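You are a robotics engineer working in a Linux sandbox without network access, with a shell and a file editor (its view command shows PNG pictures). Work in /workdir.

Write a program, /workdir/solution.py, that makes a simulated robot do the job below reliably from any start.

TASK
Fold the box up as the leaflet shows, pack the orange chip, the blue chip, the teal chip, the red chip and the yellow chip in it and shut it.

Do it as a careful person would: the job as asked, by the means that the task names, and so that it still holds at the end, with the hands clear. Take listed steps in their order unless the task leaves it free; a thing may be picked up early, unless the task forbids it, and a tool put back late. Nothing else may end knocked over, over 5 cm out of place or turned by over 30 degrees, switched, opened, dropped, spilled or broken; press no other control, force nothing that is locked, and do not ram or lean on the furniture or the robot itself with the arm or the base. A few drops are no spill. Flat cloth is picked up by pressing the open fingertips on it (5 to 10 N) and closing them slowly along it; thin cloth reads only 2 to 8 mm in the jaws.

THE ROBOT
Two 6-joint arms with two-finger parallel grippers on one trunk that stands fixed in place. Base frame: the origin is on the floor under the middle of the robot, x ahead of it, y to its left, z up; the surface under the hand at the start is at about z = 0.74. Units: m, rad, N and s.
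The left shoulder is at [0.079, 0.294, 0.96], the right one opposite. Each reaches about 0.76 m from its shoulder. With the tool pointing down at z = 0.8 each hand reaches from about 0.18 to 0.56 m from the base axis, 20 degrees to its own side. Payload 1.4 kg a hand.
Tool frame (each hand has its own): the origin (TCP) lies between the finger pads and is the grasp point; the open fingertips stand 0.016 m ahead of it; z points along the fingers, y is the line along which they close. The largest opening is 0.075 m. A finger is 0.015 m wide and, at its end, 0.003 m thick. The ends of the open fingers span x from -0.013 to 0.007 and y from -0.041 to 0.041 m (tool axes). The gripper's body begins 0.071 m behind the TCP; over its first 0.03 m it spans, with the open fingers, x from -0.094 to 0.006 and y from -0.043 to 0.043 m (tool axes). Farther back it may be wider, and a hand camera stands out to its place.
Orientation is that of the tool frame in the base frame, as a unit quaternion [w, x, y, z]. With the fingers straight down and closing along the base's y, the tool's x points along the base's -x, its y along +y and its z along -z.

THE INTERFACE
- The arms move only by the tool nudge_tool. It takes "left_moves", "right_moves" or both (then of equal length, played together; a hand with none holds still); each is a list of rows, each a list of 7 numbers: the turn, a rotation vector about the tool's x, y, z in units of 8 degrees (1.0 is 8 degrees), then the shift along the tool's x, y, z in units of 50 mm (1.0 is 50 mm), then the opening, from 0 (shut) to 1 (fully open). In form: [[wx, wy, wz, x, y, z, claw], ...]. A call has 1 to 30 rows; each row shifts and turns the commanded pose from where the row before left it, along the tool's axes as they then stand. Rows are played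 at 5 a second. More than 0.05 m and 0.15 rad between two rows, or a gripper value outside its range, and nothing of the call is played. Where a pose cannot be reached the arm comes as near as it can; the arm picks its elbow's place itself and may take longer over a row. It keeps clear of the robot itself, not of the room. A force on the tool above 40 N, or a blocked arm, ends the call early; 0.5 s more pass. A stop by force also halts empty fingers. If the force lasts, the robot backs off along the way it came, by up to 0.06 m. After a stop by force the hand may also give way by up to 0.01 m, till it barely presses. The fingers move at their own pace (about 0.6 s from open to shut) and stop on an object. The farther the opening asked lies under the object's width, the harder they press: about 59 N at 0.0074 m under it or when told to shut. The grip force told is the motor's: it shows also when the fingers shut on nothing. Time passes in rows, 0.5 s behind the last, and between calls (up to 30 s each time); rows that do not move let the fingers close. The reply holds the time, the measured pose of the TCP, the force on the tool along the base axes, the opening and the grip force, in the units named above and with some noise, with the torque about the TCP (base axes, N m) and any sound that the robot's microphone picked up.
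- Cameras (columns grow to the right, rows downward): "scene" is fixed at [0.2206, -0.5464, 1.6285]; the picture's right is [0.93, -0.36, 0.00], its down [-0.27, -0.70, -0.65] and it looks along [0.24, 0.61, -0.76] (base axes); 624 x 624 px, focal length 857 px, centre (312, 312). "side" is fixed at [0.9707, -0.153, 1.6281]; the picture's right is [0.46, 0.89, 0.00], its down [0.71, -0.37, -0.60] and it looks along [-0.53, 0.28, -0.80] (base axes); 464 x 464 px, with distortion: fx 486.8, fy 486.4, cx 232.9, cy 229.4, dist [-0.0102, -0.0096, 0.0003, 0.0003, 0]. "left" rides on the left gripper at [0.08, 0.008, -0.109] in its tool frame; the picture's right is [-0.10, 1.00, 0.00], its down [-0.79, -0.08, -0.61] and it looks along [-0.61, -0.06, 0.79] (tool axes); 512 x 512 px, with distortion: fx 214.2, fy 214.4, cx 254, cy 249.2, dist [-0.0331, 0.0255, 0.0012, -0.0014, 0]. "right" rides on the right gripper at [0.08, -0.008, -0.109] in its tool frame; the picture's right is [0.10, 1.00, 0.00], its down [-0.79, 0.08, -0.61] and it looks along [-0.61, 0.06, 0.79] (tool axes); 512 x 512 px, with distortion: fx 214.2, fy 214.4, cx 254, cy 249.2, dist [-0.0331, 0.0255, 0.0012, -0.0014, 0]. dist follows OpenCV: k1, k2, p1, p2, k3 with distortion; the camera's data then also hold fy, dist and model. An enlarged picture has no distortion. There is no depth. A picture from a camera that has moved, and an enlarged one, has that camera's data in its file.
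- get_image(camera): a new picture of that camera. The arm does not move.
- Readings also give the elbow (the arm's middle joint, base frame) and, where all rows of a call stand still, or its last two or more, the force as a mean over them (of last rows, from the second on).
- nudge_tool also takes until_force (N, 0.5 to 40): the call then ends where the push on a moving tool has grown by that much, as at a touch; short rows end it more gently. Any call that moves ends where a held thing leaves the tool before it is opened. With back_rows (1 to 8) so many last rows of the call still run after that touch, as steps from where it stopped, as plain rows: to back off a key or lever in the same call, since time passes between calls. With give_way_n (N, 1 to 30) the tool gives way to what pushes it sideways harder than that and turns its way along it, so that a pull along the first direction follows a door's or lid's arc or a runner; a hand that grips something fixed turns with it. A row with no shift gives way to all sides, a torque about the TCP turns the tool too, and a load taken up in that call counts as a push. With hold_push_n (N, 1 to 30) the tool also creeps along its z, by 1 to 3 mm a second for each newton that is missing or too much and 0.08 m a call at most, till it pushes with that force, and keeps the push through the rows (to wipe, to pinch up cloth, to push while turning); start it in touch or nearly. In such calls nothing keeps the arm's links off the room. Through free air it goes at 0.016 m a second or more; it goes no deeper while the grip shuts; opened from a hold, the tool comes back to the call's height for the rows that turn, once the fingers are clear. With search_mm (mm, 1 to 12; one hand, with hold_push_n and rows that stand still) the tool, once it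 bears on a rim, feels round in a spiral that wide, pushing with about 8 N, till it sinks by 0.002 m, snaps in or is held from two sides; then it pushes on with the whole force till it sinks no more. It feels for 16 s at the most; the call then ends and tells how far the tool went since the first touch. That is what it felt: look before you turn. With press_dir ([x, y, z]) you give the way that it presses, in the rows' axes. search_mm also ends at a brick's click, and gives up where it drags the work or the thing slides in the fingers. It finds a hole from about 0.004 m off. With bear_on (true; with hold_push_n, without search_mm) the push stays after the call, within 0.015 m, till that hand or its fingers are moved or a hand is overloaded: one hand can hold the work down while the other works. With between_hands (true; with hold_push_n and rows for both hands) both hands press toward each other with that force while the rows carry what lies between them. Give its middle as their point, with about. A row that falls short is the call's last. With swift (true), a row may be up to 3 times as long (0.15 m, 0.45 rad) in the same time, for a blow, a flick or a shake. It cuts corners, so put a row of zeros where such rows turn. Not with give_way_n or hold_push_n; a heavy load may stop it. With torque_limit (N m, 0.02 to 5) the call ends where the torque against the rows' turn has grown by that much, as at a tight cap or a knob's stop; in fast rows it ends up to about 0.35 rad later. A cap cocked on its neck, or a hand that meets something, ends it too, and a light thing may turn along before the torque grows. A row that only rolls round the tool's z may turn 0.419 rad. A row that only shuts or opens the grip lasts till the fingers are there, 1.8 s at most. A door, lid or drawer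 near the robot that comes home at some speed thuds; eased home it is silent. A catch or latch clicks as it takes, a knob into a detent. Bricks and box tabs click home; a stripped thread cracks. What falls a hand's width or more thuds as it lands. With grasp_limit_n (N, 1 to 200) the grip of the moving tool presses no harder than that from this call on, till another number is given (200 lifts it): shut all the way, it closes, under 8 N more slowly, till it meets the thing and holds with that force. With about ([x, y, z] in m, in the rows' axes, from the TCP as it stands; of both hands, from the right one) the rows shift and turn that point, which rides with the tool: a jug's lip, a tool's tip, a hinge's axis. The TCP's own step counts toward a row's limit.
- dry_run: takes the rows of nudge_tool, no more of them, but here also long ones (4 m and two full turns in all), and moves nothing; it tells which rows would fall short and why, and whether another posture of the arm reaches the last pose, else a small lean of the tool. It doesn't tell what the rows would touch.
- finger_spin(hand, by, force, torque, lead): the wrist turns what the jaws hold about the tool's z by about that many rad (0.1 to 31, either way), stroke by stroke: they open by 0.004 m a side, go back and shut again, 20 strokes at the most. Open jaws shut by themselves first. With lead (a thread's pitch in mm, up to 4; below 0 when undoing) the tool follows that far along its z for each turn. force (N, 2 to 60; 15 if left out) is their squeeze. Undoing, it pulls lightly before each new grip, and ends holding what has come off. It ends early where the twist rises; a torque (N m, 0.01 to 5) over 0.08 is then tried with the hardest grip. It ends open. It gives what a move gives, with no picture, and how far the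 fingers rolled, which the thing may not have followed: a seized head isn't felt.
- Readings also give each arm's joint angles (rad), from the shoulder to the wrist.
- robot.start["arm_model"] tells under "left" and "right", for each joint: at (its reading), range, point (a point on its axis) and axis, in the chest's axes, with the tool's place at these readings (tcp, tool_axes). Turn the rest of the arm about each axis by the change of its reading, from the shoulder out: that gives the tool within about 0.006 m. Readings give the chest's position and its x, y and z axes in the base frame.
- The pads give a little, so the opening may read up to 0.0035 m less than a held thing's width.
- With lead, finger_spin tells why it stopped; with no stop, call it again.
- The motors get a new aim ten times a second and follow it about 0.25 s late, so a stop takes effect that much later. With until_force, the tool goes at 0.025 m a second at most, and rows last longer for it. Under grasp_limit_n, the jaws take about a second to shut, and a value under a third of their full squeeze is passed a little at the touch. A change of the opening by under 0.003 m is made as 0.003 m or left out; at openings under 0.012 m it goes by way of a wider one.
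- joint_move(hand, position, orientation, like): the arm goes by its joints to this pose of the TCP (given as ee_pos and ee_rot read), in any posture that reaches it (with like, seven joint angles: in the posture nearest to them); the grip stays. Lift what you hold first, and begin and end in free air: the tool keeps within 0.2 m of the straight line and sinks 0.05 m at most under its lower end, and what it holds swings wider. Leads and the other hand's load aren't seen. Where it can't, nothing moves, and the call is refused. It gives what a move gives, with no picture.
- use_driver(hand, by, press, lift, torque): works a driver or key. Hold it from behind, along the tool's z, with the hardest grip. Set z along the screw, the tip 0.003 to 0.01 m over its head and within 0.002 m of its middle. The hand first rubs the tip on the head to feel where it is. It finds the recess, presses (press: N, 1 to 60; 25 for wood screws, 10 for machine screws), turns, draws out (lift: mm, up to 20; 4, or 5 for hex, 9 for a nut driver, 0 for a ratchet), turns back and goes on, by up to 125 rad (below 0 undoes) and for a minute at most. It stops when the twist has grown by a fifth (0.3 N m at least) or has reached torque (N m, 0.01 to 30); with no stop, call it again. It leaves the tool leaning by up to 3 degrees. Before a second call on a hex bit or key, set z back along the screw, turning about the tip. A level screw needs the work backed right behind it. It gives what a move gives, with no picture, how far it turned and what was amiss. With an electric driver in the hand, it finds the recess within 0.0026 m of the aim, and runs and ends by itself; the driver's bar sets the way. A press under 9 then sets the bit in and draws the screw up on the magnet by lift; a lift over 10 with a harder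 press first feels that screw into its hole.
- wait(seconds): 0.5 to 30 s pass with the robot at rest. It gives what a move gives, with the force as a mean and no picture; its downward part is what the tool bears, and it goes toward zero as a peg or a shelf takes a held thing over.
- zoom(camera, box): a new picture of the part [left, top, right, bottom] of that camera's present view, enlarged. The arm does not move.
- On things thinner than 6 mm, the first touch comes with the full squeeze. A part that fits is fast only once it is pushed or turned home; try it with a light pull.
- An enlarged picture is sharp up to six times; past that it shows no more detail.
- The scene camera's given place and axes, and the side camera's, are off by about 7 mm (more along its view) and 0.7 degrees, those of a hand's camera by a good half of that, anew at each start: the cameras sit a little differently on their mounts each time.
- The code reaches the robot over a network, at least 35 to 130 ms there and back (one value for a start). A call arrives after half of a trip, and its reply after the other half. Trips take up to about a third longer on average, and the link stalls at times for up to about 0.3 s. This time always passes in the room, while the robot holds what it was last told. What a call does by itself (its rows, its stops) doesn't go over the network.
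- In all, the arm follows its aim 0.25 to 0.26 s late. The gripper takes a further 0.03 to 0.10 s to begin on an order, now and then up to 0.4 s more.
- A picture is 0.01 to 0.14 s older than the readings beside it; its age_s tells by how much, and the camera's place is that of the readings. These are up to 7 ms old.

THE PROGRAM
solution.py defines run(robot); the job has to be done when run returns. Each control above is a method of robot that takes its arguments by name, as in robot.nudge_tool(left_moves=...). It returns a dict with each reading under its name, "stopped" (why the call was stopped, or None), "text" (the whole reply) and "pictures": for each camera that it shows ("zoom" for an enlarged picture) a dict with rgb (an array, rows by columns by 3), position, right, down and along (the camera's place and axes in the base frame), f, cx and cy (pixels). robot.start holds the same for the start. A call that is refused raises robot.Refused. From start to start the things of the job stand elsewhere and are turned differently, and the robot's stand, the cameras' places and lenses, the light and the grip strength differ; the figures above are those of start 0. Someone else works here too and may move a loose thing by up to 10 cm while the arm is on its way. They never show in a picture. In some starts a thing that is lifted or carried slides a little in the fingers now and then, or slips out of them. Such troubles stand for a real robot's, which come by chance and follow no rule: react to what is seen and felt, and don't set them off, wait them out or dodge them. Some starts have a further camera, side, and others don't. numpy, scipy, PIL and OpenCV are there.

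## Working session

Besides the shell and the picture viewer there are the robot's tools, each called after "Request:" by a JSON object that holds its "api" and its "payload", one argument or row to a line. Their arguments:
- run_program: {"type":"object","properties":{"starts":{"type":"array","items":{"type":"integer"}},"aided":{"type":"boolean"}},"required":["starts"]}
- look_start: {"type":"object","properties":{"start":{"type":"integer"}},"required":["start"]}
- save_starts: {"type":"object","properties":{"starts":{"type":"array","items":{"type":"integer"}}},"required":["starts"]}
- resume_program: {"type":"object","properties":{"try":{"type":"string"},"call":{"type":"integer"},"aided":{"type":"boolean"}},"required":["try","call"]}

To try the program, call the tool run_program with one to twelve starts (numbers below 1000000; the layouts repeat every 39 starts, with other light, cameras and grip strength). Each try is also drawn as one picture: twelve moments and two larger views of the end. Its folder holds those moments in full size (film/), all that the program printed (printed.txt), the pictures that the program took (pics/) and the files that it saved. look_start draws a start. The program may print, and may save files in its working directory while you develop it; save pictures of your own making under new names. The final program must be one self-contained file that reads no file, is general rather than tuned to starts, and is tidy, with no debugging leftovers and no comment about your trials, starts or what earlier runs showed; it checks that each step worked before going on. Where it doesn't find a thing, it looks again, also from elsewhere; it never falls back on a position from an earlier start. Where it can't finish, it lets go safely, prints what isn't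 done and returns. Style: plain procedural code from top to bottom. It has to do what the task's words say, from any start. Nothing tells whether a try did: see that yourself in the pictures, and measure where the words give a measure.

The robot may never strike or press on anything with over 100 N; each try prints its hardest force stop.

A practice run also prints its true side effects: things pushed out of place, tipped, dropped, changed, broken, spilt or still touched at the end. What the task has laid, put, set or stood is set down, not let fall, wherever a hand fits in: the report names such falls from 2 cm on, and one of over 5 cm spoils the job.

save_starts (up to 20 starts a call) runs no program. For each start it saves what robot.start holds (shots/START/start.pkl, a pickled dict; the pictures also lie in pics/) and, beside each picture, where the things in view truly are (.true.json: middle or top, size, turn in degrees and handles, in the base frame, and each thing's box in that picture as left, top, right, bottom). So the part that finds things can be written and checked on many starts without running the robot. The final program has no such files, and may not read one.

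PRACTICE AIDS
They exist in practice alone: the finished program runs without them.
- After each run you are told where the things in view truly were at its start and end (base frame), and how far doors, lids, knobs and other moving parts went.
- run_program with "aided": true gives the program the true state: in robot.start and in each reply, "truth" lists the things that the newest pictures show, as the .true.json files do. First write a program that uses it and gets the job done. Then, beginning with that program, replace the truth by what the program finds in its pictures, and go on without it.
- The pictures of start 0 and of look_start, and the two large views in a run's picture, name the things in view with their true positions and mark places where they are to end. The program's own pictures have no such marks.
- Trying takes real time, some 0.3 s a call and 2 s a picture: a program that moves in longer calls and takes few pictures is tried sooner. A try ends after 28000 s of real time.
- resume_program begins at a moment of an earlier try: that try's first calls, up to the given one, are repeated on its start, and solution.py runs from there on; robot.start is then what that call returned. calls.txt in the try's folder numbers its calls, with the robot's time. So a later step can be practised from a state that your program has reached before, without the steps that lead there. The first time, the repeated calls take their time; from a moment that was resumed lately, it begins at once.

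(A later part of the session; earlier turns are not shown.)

View /workdir/runs/003_start28/pics/011_zoom.png

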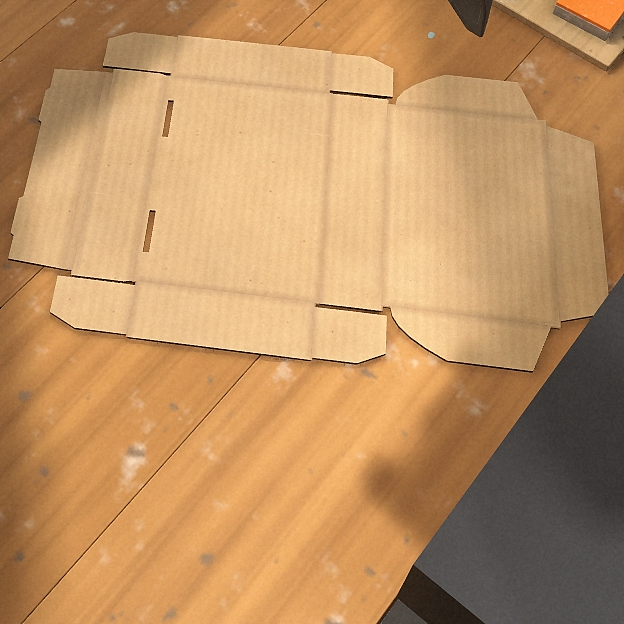

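View /workdir/runs/003_start28/film.png

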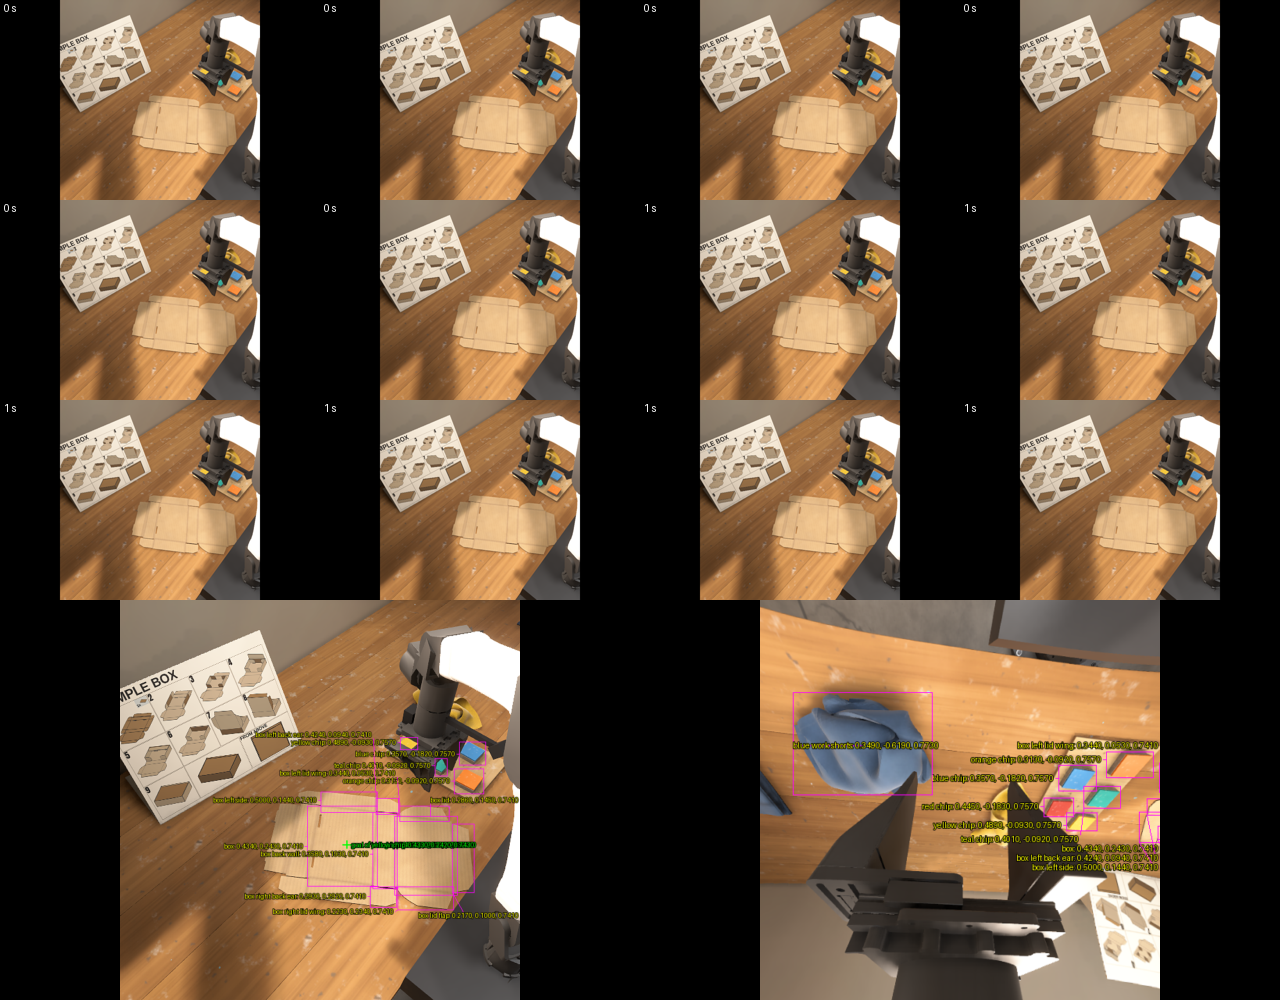

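```bash
mkdir -p /workdir/dev; cd /workdir
cat > solution.py <<'E'
import numpy as np, json, time, os
def run(robot):
    print(os.getcwd(), os.cpu_count())
    def show(r,tag):
        print(tag, r['time'], r['left_ee_pos'], r['left_ee_rot'], r['left_contact_force'], r['stopped'], list(r['pictures']), [t['name'] for t in r.get('truth',[])])
    show(robot.start,'start')
    t=time.time()
    r=robot.nudge_tool(left_moves=[[0,0,0,0,0,0,1]]); show(r,'zero'); print(r['text']); print(list(r))
    for i in range(2):
        r=robot.nudge_tool(left_moves=[[0,0,0,0,0,0,1]]); show(r,'zero')
    r=robot.nudge_tool(left_moves=[[0,0,0,-.5,0,.5,1]]*4); show(r,'fwd down 100')
    r=robot.wait(seconds=1); show(r,'wait')
    for i in range(4):
        r=robot.nudge_tool(left_moves=[[0,0,0,0,.04,0,1]]); show(r,'y+2')
    for i in range(4):
        r=robot.nudge_tool(left_moves=[[0,0,0,0,-.04,0,1]]); show(r,'y-2')
    print(time.time()-t)
    def zoomon(cam,P,half):
        p=robot.start['pictures'][cam]; d=np.array(P)-p['position']; z=d@p['along']
        u=p['cx']+p['f']*(d@p['right'])/z; v=p['cy']+p['f']*(d@p['down'])/z; h=p['f']*half/z
        r=robot.zoom(camera=cam,box=[int(u-h),int(v-h),int(u+h),int(v+h)]); print([t['name'] for t in r.get('truth',[])], list(r))
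    for k in range(4):
        for cam in ('scene','side'): zoomon(cam,np.array(r['left_ee_pos'])+[0,0,.05],.1)
        r=robot.nudge_tool(left_moves=[[0,0,1 if k<1 else -1,0,0,0,1 if k<2 else 0]]*(11 if k<2 else 6)); show(r,'roll')
    r=robot.get_image(camera='left'); print(r['text'], list(r))
    r=robot.zoom(camera='left',box=[80,160,420,500])
    r=robot.dry_run(left_moves=[[0,0,0,-10,0,0,1]]); print(r)
    print(time.time()-t)
E
```

```text
(no output)
```

Request:
{"api": "run_program", "payload": {
  "starts": [14],
  "aided": true
}}

```text
start 14: the program ran to its end; ended at 21 s after 28 calls; force stops 0; side effects: none; picture: runs/004_start14/film.png
truly, at the start (base frame, m): box middle [0.336, 0.269, 0.741], turned -76.0 degrees; orange chip middle [0.272, 0.01, 0.757], turned -69.0 degrees; box inside top [0.338, 0.269, 0.743], turned -76.0 degrees; blue chip middle [0.342, -0.062, 0.757], turned -74.0 degrees; teal chip middle [0.356, 0.037, 0.757], turned -72.0 degrees; red chip middle [0.426, -0.035, 0.757], turned -68.0 degrees; yellow chip middle [0.44, 0.064, 0.757], turned -75.0 degrees; chip board middle [0.37, -0.006, 0.744], turned -72.0 degrees; box right front ear middle [0.273, 0.131, 0.741], turned to -0.0 degrees (shut 90.0, open 0.0); box front wall middle [0.247, 0.247, 0.741], turned to -0.0 degrees (shut 90.0, open 0.0); box left side middle [0.308, 0.384, 0.741], turned to 0.0 degrees (shut 90.0, open 0.0); box back wall middle [0.425, 0.291, 0.741], turned to -0.0 degrees (shut 90.0, open 0.0); box wall top middle [0.222, 0.24, 0.741], turned to -0.0 degrees (shut 90.0, open 0.0); box left front ear middle [0.216, 0.362, 0.741], turned to -0.0 degrees (shut 90.0, open 0.0); box right side middle [0.365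, 0.153, 0.741], turned to 0.0 degrees (shut 90.0, open 0.0); box inner wall middle [0.197, 0.234, 0.741], turned to 0.0 degrees (shut 90.0, open 0.0)
truly, at the end (base frame, m): box middle [0.336, 0.269, 0.741], turned -76.0 degrees; orange chip middle [0.272, 0.01, 0.757], turned -69.0 degrees; box inside top [0.338, 0.269, 0.743], turned -76.0 degrees; blue chip middle [0.342, -0.062, 0.757], turned -74.0 degrees; teal chip middle [0.356, 0.037, 0.757], turned -72.0 degrees; red chip middle [0.426, -0.035, 0.757], turned -68.0 degrees; yellow chip middle [0.44, 0.064, 0.757], turned -75.0 degrees; box back wall middle [0.425, 0.291, 0.741], turned to -0.0 degrees (shut 90.0, open 0.0); box lid middle [0.509, 0.312, 0.741], turned to 0.0 degrees (shut 90.0, open 0.0); box left back ear middle [0.396, 0.406, 0.741], turned to 0.0 degrees (shut 90.0, open 0.0); box right back ear middle [0.453, 0.175, 0.741], turned to 0.0 degrees (shut 90.0, open 0.0); box left lid wing middle [0.486, 0.418, 0.741], turned to 0.0 degrees (shut 90.0, open 0.0); box right lid wing middle [0.538, 0.207, 0.741], turned to 0.0 degrees (shut 90.0, open 0.0); box left side middle [0.308, 0.384, 0.741], turned to 0.0 degrees (shut 90.0, open 0.0); box right side middle [0.365, 0.153, 0.741], turned to 0.0 degrees (shut 90.0, open 0.0); chip board middle [0.37, -0.006, 0.744], turned -72.0 degrees
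truly, parts that move: box right front ear turns from 90 (shut) to 0 (open) degrees: -0 at the start, -0 to -0 on the way, -0 at the end; box front wall turns from 90 (shut) to 0 (open) degrees: -0 at the start, -0 to -0 on the way, -0 at the end; box left side turns from 90 (shut) to 0 (open) degrees: 0 at the start, 0 to 0 on the way, 0 at the end; box back wall turns from 90 (shut) to 0 (open) degrees: -0 at the start, -0 to -0 on the way, -0 at the end; box wall top turns from 90 (shut) to 0 (open) degrees: -0 at the start, -0 to -0 on the way, -0 at the end; box left front ear turns from 90 (shut) to 0 (open) degrees: -0 at the start, -0 to -0 on the way, -0 at the end; box right side turns from 90 (shut) to 0 (open) degrees: 0 at the start, 0 to 0 on the way, 0 at the end; box inner wall turns from 90 (shut) to 0 (open) degrees: 0 at the start, 0 to 0 on the way, 0 at the end
.272, 0.01, 0.757], 'size': [0.05, 0.05, 0.016], 'yaw': -69.0, 'tilt': 0, 'foot_top_z': [0.749, 0.765]}, {'name': 'box inside', 'top': [0.338, 0.269, 0.743], 'size': [0.166, 0.101], 'yaw': -76.0}, {'name': 'blue chip', 'centre': [0.342, -0.062, 0.757], 'size': [0.05, 0.05, 0.016], 'yaw': -74.0, 'tilt': 0, 'foot_top_z': [0.749, 0.765]}, {'name': 'teal chip', 'centre': [0.356, 0.037, 0.757], 'size': [0.05, 0.05, 0.016], 'yaw': -72.0, 'tilt': 0, 'foot_top_z': [0.749, 0.765]}, {'name': 'red chip', 'centre': [0.426, -0.035, 0.757], 'size': [0.05, 0.05, 0.016], 'yaw': -68.0, 'tilt': 0, 'foot_top_z': [0.749, 0.765]}, {'name': 'yellow chip', 'centre': [0.44, 0.064, 0.757], 'size': [0.05, 0.05, 0.016], 'yaw': -75.0, 'tilt': 0, 'foot_top_z': [0.749, 0.765]}, {'name': 'box back wall', 'centre': [0.425, 0.291, 0.741], 'moves': 'turns', 'axis': [0.24, -0.97, 0.0], 'pivot': [0.403, 0.285, 0.741], 'now': -0.0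, 'shut_open': [90.0, 0.0]}, {'name': 'box lid', 'centre': [0.509, 0.312, 0.741], 'moves': 'turns', 'axis': [0.24, -0.97, 0.0], 'pivot': [0.447, 0.296, 0.741], 'now': 0.0, 'shut_open': [90.0, 0.0]}, {'name': 'box left back ear', 'centre': [0.396, 0.406, 0.741], 'handles': [[0.417, 0.402, 0.741]], 'moves': 'turns', 'axis': [0.24, -0.97, 0.0], 'pivot': [0.371, 0.401, 0.741], 'now': 0.0, 'shut_open': [90.0, 0.0]}, {'name': 'box right back ear', 'centre': [0.453, 0.175, 0.741], 'handles': [[0.471, 0.184, 0.741]], 'moves': 'turns', 'axis': [0.24, -0.97, 0.0], 'pivot': [0.429, 0.168, 0.741], 'now': 0.0, 'shut_open': [90.0, 0.0]}, {'name': 'box left lid wing', 'centre': [0.486, 0.418, 0.741], 'handles': [[0.493, 0.432, 0.741]], 'moves': 'turns', 'axis': [0.97, 0.24, 0.0], 'pivot': [0.487, 0.401, 0.741], 'now': 0.0, 'shut_open': [90.0, 0.0]}, {'name': 'box right lid wing', 'centre': [0.538, 0.207, 0.741], 'handles': [[0.551, 0.197, 0.741]], 'moves': 'turns', 'axis': [-0.97, -0.24, 0.0], 'pivot': [0.532, 0.222, 0.741], 'now': 0.0, 'shut_open': [90.0, 0.0]}, {'name': 'box left side', 'centre': [0.308, 0.384, 0.741], 'moves': 'turns', 'axis': [0.97, 0.24, 0.0], 'pivot': [0.313, 0.362, 0.741], 'now': 0.0, 'shut_open': [90.0, 0.0]}, {'name': 'box right side', 'centre': [0.365, 0.153, 0.741], 'moves': 'turns', 'axis': [-0.97, -0.24, 0.0], 'pivot': [0.36, 0.175, 0.741], 'now': 0.0, 'shut_open': [90.0, 0.0]}, {'name': 'chip board', 'centre': [0.37, -0.006, 0.744], 'size': [0.18, 0.26, 0.009], 'yaw': -72.0, 'tilt': 0, 'foot_top_z': [0.74, 0.749]}], 'pictures': {}}
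20.882017850875854
```

```bash
cd /workdir; cut -c1-260 runs/004_start14/printed.txt | sed "s/\['box'.*//" | head -70; cat runs/004_start14/calls.txt | tr '\n' ';'; ls runs/004_start14/pics | grep png | tr '\n' ' '
cat > dev/mont.py <<'E'
import sys,glob
from PIL import Image,ImageDraw
out,cols,size=sys.argv[1],int(sys.argv[2]),int(sys.argv[3]); fs=sys.argv[4:]
rows=(len(fs)+cols-1)//cols
M=Image.new('RGB',(cols*size,rows*size))
for i,f in enumerate(fs):
    im=Image.open(f).convert('RGB'); s=size/max(im.size); im=im.resize((int(im.width*s),int(im.height*s)),Image.LANCZOS)
    d=ImageDraw.Draw(im); t=f.split('/')[-1][:-4]; d.rectangle((0,0,6*len(t)+4,12),fill='black'); d.text((2,0),t,fill='yellow')
    M.paste(im,((i%cols)*size,(i//cols)*size))
M.save(out)
E
python3 dev/mont.py /tmp/m.png 3 520 runs/004_start14/pics/*zoom.png
```

```text
/workdir/runs/004_start14 2
start 0.0 [0.3217, 0.2907, 1.0129] [0.003, 0.005, 1.0, 0.001] [-0.7, -0.4, 0.0] None ['scene', 'right', 'left', 'side'] 
zero 0.8 [0.3218, 0.2906, 1.013] [0.004, 0.005, 1.0, 0.001] [-0.1, 0.2, 0.9] None [] 
time: 0.8
left_ee_pos: [0.3218, 0.2906, 1.013]
left_ee_rot: [0.004, 0.005, 1.0, 0.001]
left_contact_force: [-0.1, 0.2, 0.9]
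left_mean force: [0.51, -0.48, -0.07]
left_moment: [0.01, 0.0, 0.04]
left_finger_gap: 0.075
left_grip_force: 0.2
left_joint angles: [0.033, 0.131, 0.0, 1.555, 1.45, 1.573, 0.023]
left_elbow: [0.1139, 0.2982, 1.222]
right_ee_pos: [0.2688, -0.0443, 0.9539]
right_ee_rot: [-0.001, -0.006, 1.0, 0.006]
right_contact_force: [0.6, 0.1, 0.2]
right_mean force: [0.0, 0.18, -0.29]
right_moment: [-0.01, 0.01, 0.01]
right_finger_gap: 0.075
right_grip_force: 0.0
right_joint angles: [0.787, 0.333, 0.0, 1.539, 1.262, 1.562, 0.775]
right_elbow: [0.1351, -0.2249, 1.2091]
left joints allow a turn about the tool's z of: [2.094, -2.094]
chest position: [0.0001, 0.0002, 0.9601]
chest axes: [[1.0, 0.0, 0.0], [0.0, 1.0, 0.0], [0.0, 0.0, 1.0]]
['stopped', 'text', 'time', 'left_ee_pos', 'left_ee_rot', 'left_contact_force', 'left_mean force', 'left_moment', 'left_finger_gap', 'left_grip_force', 'left_joint angles', 'left_elbow', 'right_ee_pos', 'right_ee_rot', 'right_contact_force', 'right_mean force'
zero 1.6 [0.3218, 0.2906, 1.013] [0.004, 0.005, 1.0, 0.001] [0.4, -0.6, 0.9] None [] 
zero 2.3 [0.3218, 0.2906, 1.013] [0.004, 0.005, 1.0, 0.001] [0.2, -0.6, -0.3] None [] 
fwd down 100 3.7 [0.4189, 0.2891, 0.9166] [0.0, 0.002, 1.0, 0.001] [-4.4, 0.0, -0.6] None [] 
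wait 5.2 [0.4208, 0.2891, 0.916] [0.002, 0.002, 1.0, 0.001] [-4.1, -0.4, -0.7] None [] 
y+2 6.0 [0.4212, 0.29, 0.916] [0.002, 0.001, 1.0, 0.001] [-0.9, -1.2, 1.2] None [] 
y+2 6.8 [0.4215, 0.292, 0.9157] [0.004, 0.001, 1.0, 0.001] [-0.7, -0.1, 1.5] None [] 
y+2 7.5 [0.4216, 0.2941, 0.9156] [0.004, 0.001, 1.0, 0.001] [-1.0, -0.9, 0.3] None [] 
y+2 8.3 [0.4216, 0.2967, 0.9151] [0.003, 0.001, 1.0, 0.001] [-0.1, -0.3, 1.0] None [] 
y-2 9.0 [0.4215, 0.2954, 0.9152] [0.003, 0.002, 1.0, 0.001] [-1.2, 0.5, 0.5] None [] 
y-2 9.8 [0.4216, 0.2937, 0.915] [0.003, 0.004, 1.0, 0.001] [-4.1, 0.1, -1.1] None [] 
y-2 10.6 [0.4216, 0.292, 0.915] [0.002, 0.006, 1.0, 0.001] [1.7, 0.4, 1.6] None [] 
y-2 11.3 [0.4214, 0.2904, 0.9149] [0.003, 0.008, 1.0, 0.001] [-3.3, 0.7, -0.5] None [] 
9.58483600616455


roll 14.2 [0.4196, 0.2899, 0.9125] [-0.002, 0.685, 0.728, -0.001] [4.6, -0.9, 0.1] None [] 


roll 17.1 [0.4243, 0.2911, 0.9144] [0.008, 0.022, 1.0, 0.001] [-5.2, -0.4, -0.7] None [] 


roll 19.0 [0.4195, 0.2905, 0.9123] [-0.001, -0.387, 0.922, 0.001] [4.6, -0.3, 0.3] None [] 


roll 20.9 [0.4195, 0.2904, 0.9123] [0.0, 0.728, -0.686, -0.001] [4.4, -0.1, -0.4] None [] 
taken ['stopped', 'text', 'taken', 'truth', 'pictures']
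{'stopped': None, 'text': 'left hand would fall short: row 1 (row 1: joint 4 at its end (1 is at the shoulder); short by 0.161 m and 0.0 rad; no clear posture reaches the last pose from here)', 'left hand would fall short': 'row 1 (row 1: joint 4 at its end (1
20.882017850875854
1 0.8 s nudge_tool;2 1.6 s nudge_tool;3 2.3 s nudge_tool;4 3.7 s nudge_tool;5 5.2 s wait;6 6.0 s nudge_tool;7 6.8 s nudge_tool;8 7.5 s nudge_tool;9 8.3 s nudge_tool;10 9.0 s nudge_tool;11 9.8 s nudge_tool;12 10.6 s nudge_tool;13 11.3 s nudge_tool;14 11.4 s zoom;15 11.5 s zoom;16 14.2 s nudge_tool;17 14.3 s zoom;18 14.4 s zoom;19 17.1 s nudge_tool;20 17.2 s zoom;21 17.2 s zoom;22 19.0 s nudge_tool;23 19.1 s zoom;24 19.1 s zoom;25 20.9 s nudge_tool;26 21.0 s get_image;27 21.0 s zoom;28 21.1 s dry_run;000_left.png 000_right.png 000_scene.png 000_side.png 016_zoom.png 017_zoom.png 019_zoom.png 020_zoom.png 023_zoom.png 024_zoom.png 026_zoom.png 027_zoom.png 029_left.png 030_zoom.png 
```

View /tmp/m.png

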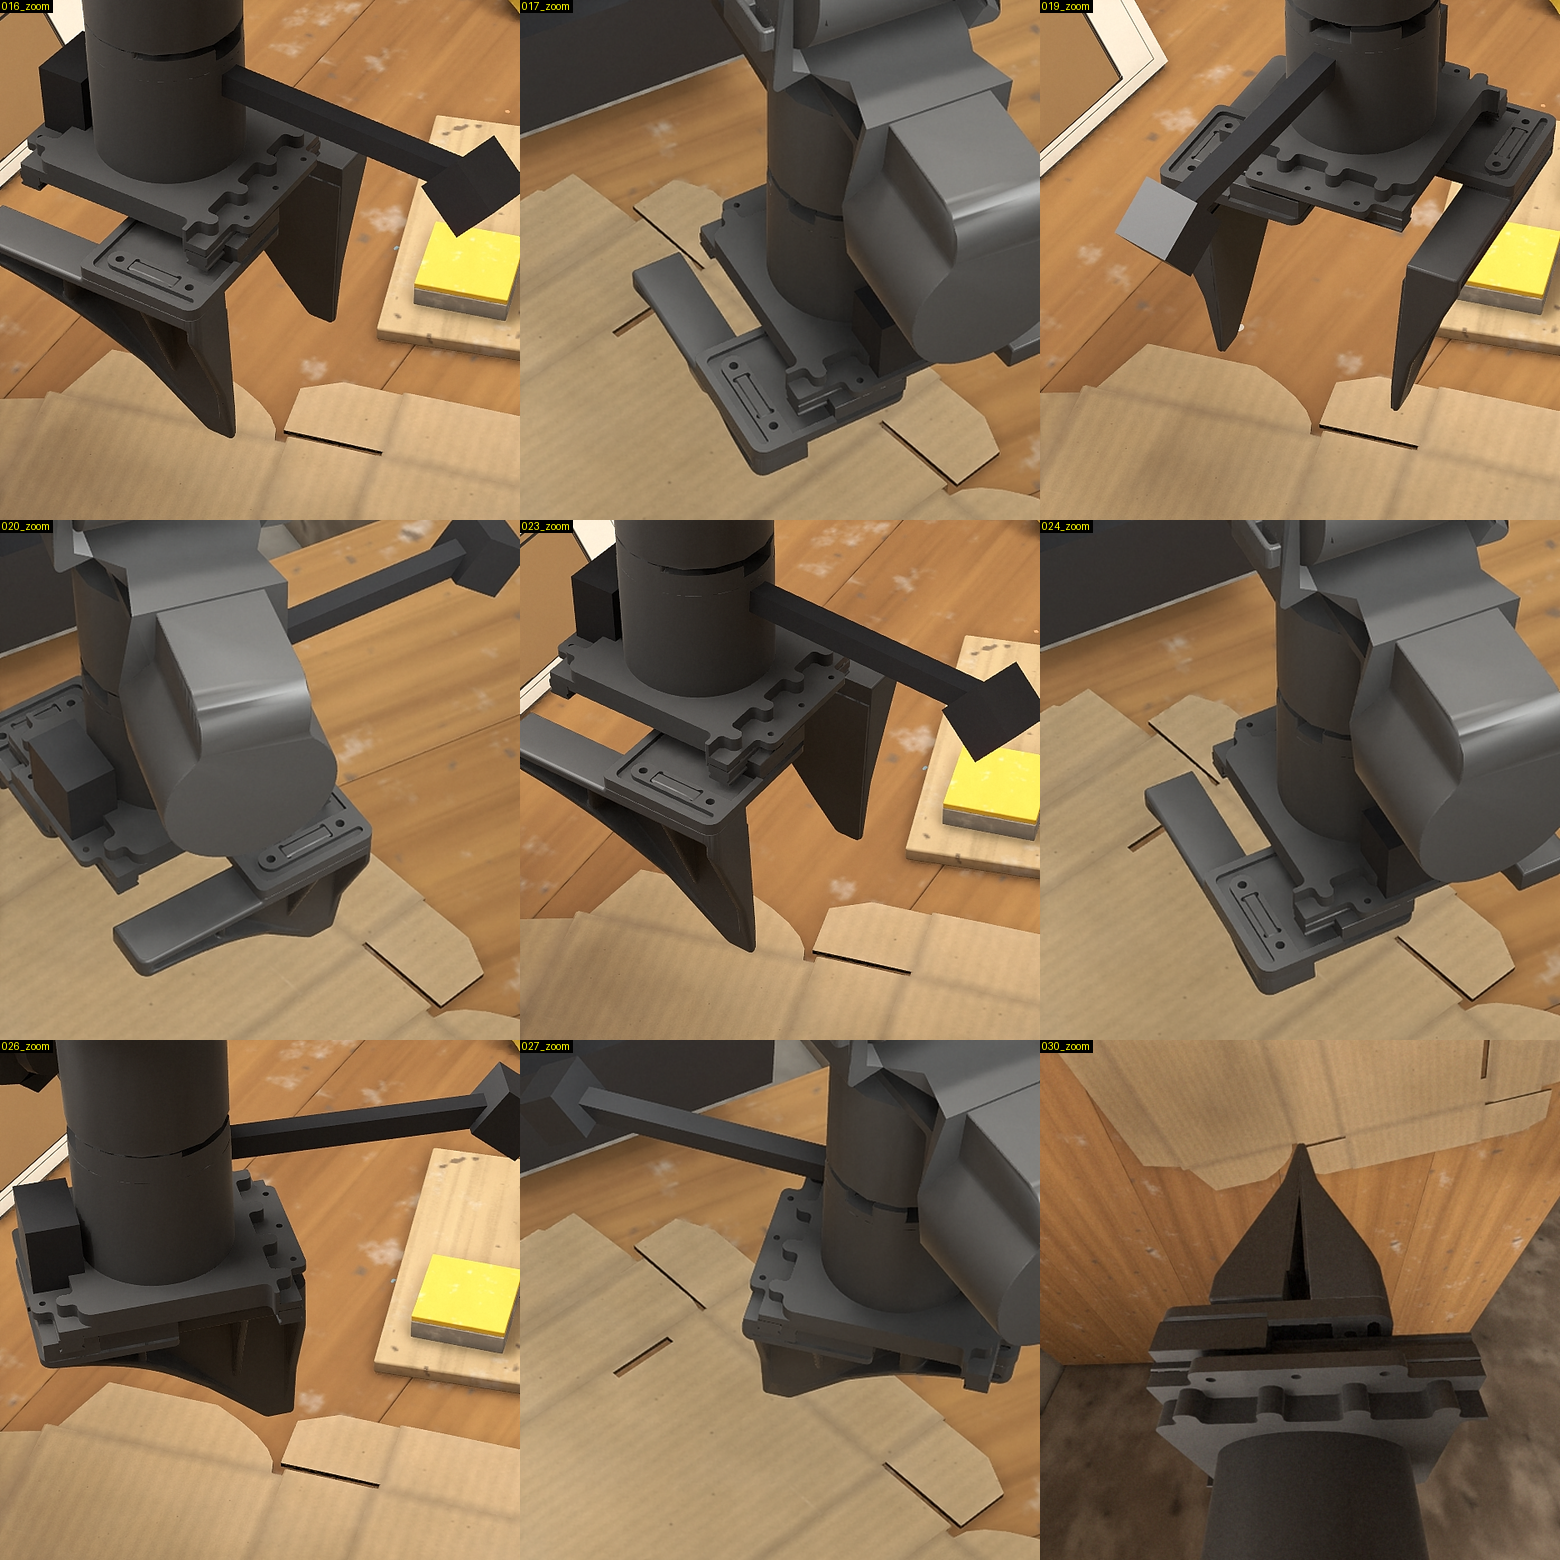

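```bash
cd /workdir; cat > solution.py <<'E'
import numpy as np, json, time, os
def run(robot):
    b=[t for t in robot.start['truth'] if t['name']=='box'][0]; a=np.radians(b['yaw'])
    R=np.array([[np.cos(a),-np.sin(a),0],[np.sin(a),np.cos(a),0],[0,0,1]])
    def zoomon(cam,P,half):
        p=robot.start['pictures'][cam]; d=np.array(P)-p['position']; z=d@p['along']
        u=p['cx']+p['f']*(d@p['right'])/z; v=p['cy']+p['f']*(d@p['down'])/z; h=p['f']*half/z
        r=robot.zoom(camera=cam,box=[int(u-h),int(v-h),int(u+h),int(v+h)])
    for y in (-.1,.055,.21):
        for x in (-.075,.075):
            zoomon('scene',b['centre']+R@[x,y,0],.12)
E
```

```text
(no output)
```

Request:
{"api": "run_program", "payload": {
  "starts": [21],
  "aided": true
}}

```text
start 21: the program ran to its end; ended at 1 s after 6 calls; force stops 0; side effects: none; picture: runs/005_start21/film.png
truly, at the start (base frame, m): box middle [0.373, 0.125, 0.741], turned 35.0 degrees; orange chip middle [0.225, -0.145, 0.757], turned -81.0 degrees; box inside top [0.372, 0.127, 0.743], turned 35.0 degrees; blue chip middle [0.279, -0.229, 0.757], turned -86.0 degrees; teal chip middle [0.312, -0.135, 0.757], turned -84.0 degrees; red chip middle [0.366, -0.219, 0.757], turned -80.0 degrees; yellow chip middle [0.4, -0.125, 0.757], turned -87.0 degrees; box left side middle [0.276, 0.057, 0.741], turned to 0.0 degrees (shut 90.0, open 0.0); chip board middle [0.317, -0.179, 0.744], turned -84.0 degrees; box left front ear middle [0.331, -0.02, 0.741], turned to -0.0 degrees (shut 90.0, open 0.0); box front wall middle [0.426, 0.051, 0.741], turned to -0.0 degrees (shut 90.0, open 0.0); box left back ear middle [0.224, 0.131, 0.741], turned to 0.0 degrees (shut 90.0, open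 0.0); box back wall middle [0.32, 0.2, 0.741], turned to -0.0 degrees (shut 90.0, open 0.0); box wall top middle [0.441, 0.029, 0.741], turned to -0.0 degrees (shut 90.0, open 0.0); yellow cloth middle [0.461, -0.359, 0.757], its own corners [[0.449, -0.377, 0.754], [0.337, -0.355, 0.749], [0.501, -0.299, 0.741], [0.576, -0.405, 0.741]], 28% lying open; box inner wall middle [0.456, 0.009, 0.741], turned to 0.0 degrees (shut 90.0, open 0.0)
truly, at the end (base frame, m): box middle [0.373, 0.125, 0.741], turned 35.0 degrees; orange chip middle [0.225, -0.145, 0.757], turned -81.0 degrees; box inside top [0.372, 0.127, 0.743], turned 35.0 degrees; blue chip middle [0.279, -0.229, 0.757], turned -86.0 degrees; teal chip middle [0.312, -0.135, 0.757], turned -84.0 degrees; red chip middle [0.366, -0.219, 0.757], turned -80.0 degrees; yellow chip middle [0.4, -0.125, 0.757], turned -87.0 degrees; box left side middle [0.276, 0.057, 0.741], turned to 0.0 degrees (shut 90.0, open 0.0); chip board middle [0.317, -0.179, 0.744], turned -84.0 degrees; box left front ear middle [0.331, -0.02, 0.741], turned to -0.0 degrees (shut 90.0, open 0.0); box front wall middle [0.426, 0.051, 0.741], turned to -0.0 degrees (shut 90.0, open 0.0); box left back ear middle [0.224, 0.131, 0.741], turned to 0.0 degrees (shut 90.0, open 0.0); box back wall middle [0.32, 0.2, 0.741], turned to -0.0 degrees (shut 90.0, open 0.0); box wall top middle [0.441, 0.029, 0.741], turned to -0.0 degrees (shut 90.0, open 0.0); yellow cloth middle [0.461, -0.359, 0.757], its own corners [[0.449, -0.377, 0.754], [0.337, -0.355, 0.749], [0.501, -0.299, 0.741], [0.576, -0.405, 0.741]], 28% lying open; box inner wall middle [0.456, 0.009, 0.741], turned to 0.0 degrees (shut 90.0, open 0.0)
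truly, parts that move: box left side turns from 90 (shut) to 0 (open) degrees: 0 at the start, 0 to 0 on the way, 0 at the end; box left front ear turns from 90 (shut) to 0 (open) degrees: -0 at the start, -0 to -0 on the way, -0 at the end; box front wall turns from 90 (shut) to 0 (open) degrees: -0 at the start, -0 to -0 on the way, -0 at the end; box left back ear turns from 90 (shut) to 0 (open) degrees: 0 at the start, 0 to 0 on the way, 0 at the end; box back wall turns from 90 (shut) to 0 (open) degrees: -0 at the start, -0 to -0 on the way, -0 at the end; box wall top turns from 90 (shut) to 0 (open) degrees: -0 at the start, -0 to -0 on the way, -0 at the end; box inner wall turns from 90 (shut) to 0 (open) degrees: 0 at the start, 0 to 0 on the way, 0 at the end
```

```bash
cd /workdir; cat > /tmp/a.py <<'E'
import json,glob,numpy as np,cv2
fs=sorted(glob.glob('runs/005_start21/pics/*zoom*.png'))
a=np.radians(35); R=np.array([[np.cos(a),-np.sin(a),0],[np.sin(a),np.cos(a),0],[0,0,1]]); c=np.array([.373,.125,.743])
S=3
xs=np.arange(-170*S,170*S)/S/1000; ys=np.arange(300*S,-190*S,-1)/S/1000
X,Y=np.meshgrid(xs,ys); P=np.stack([X,Y,0*X],-1)@R.T+c
acc=np.zeros(X.shape+(3,)); best=np.full(X.shape,1e9)
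for f in fs:
    p=json.load(open(f[:-3]+'json')); im=cv2.imread(f)
    d=P-p['position']; z=d@p['along']; u=p['cx']+p['f']*(d@p['right'])/z-.5; v=p['cy']+p['f']*(d@p['down'])/z-.5
    w=cv2.remap(im,u.astype('f'),v.astype('f'),cv2.INTER_CUBIC); r=np.maximum(abs(u-312),abs(v-312)); m=r<best; acc[m]=w[m]; best[m]=r[m]
print(p)
cv2.imwrite('/tmp/ortho.png',acc.astype('uint8'))
E
python3 /tmp/a.py
```

```text
{'position': [0.9369, 0.167, 1.6148], 'right': [-0.1968, 0.9804, 0.0], 'down': [0.7783, 0.1562, -0.6081], 'along': [-0.5963, -0.1197, -0.7938], 'f': 2714.5, 'cx': -446.3, 'cy': 121.0, 'age_s': 0.052}
```

View /tmp/ortho.png

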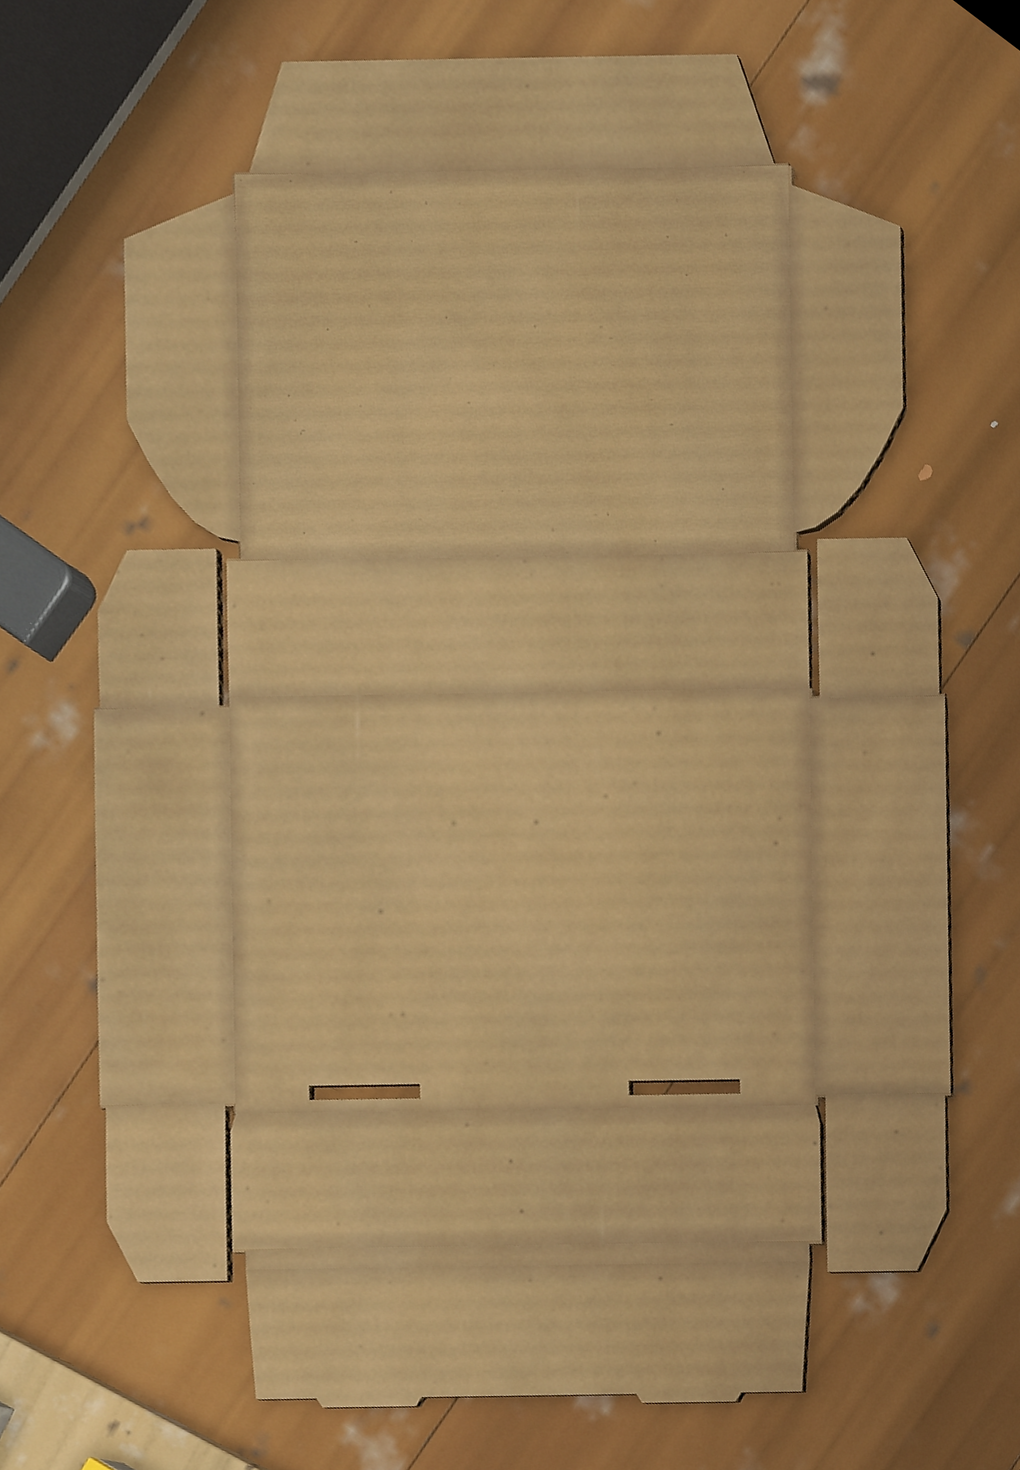

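```bash
cd /workdir; cat > /tmp/a.py <<'E'
import numpy as np,cv2
from scipy.optimize import least_squares
P=dict(flaptip=((283,62),(738,55)),flapbase=((251,173),(775,164)),lidc=((235,174),(791,164)),wingf=((235,194),(791,184)),wingof=((124,239),(901,226)),wingob=((126,415),(903,406)),
w1=((172,498),(858,487)),w2=((220,537),(815,528)),w3=((240,542),(797,532)),back=((227,560),(807,550)),beti=((217,549),(818,539)),beto=((127,550),(906,538)),bec=((98,610),(938,598)),beh=((99,709),(940,694)),sb=((94,710),(945,694)),sf=((100,1108),(951,1095)),
feh=((106,1108),(945,1096)),fec=((107,1222),(946,1210)),feto=((138,1281),(918,1270)),feti=((227,1281),(828,1271)),fw=((232,1251),(822,1243)),iw0=((246,1252),(810,1244)),iw1=((256,1398),(804,1390)),tabo=((317,1398),(743,1392)),tabi=((424,1396),(636,1394)),tabto=((323,1407),(738,1401)),tabti=((418,1405),(641,1402)),slo=((309,1086),(740,1079)),sli=((420,1098),(629,1094)))
A=np.array(list(P.values()),float); A=(A-[510,900])/[3,-3]
def tr(p):
    H=np.array([[1+p[0],p[1],p[2]],[p[3],1+p[4],p[5]],[p[6]*1e-3,p[7]*1e-3,1]]); q=np.concatenate([A,np.ones(A.shape[:2]+(1,))],-1)@H.T; return q[...,:2]/q[...,2:]
k=list(P)
def res(p):
    q=tr(p); r=[(q[:,0,0]+q[:,1,0]),(q[:,0,1]-q[:,1,1])]
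    g=lambda n:((q[k.index(n),1,0]-q[k.index(n),0,0])/2,q[k.index(n),:,1].mean())
    r.append(3*np.array([g('sb')[0]-141.7,g('sb')[1]-65.6,g('sf')[1]+65.6,g('lidc')[1]-242.3,g('back')[1]-114,g('fw')[1]+114.2,g('lidc')[0]-92.3]))
    return np.concatenate(r)
s=least_squares(res,np.zeros(8)); q=tr(s.x); print(s.fun[-7:]/3,s.fun.std())
for n,a in zip(k,q): print(n,round((a[1,0]-a[0,0])/2,1),round(a[:,1].mean(),1))
E
python3 /tmp/a.py | tr '\n' ';'
```

```text
[-0.21405135  0.10971238 -0.46440937 -0.18427795  0.29668642  0.24228845;  0.32017207] 0.47277897443836436;flaptip 75.8 278.8;flapbase 87.3 242.3;lidc 92.6 242.1;wingf 92.6 235.5;wingof 129.4 221.1;wingob 129.3 162.1;w1 114.1 135.0;w2 99.0 121.7;w3 92.7 120.2;back 96.5 114.3;beti 100.0 117.9;beto 129.6 117.9;bec 139.7 98.1;beh 139.8 65.9;sb 141.5 65.7;sf 141.3 -66.1;feh 139.3 -66.2;fec 139.2 -103.8;feto 129.4 -123.3;feti 99.7 -123.5;fw 97.9 -114.0;iw0 93.6 -114.3;iw1 90.9 -162.3;tabo 70.6 -162.6;tabi 35.2 -162.6;tabto 68.8 -165.6;tabti 37.0 -165.4;slo 71.6 -59.8;sli 34.7 -64.2;
```

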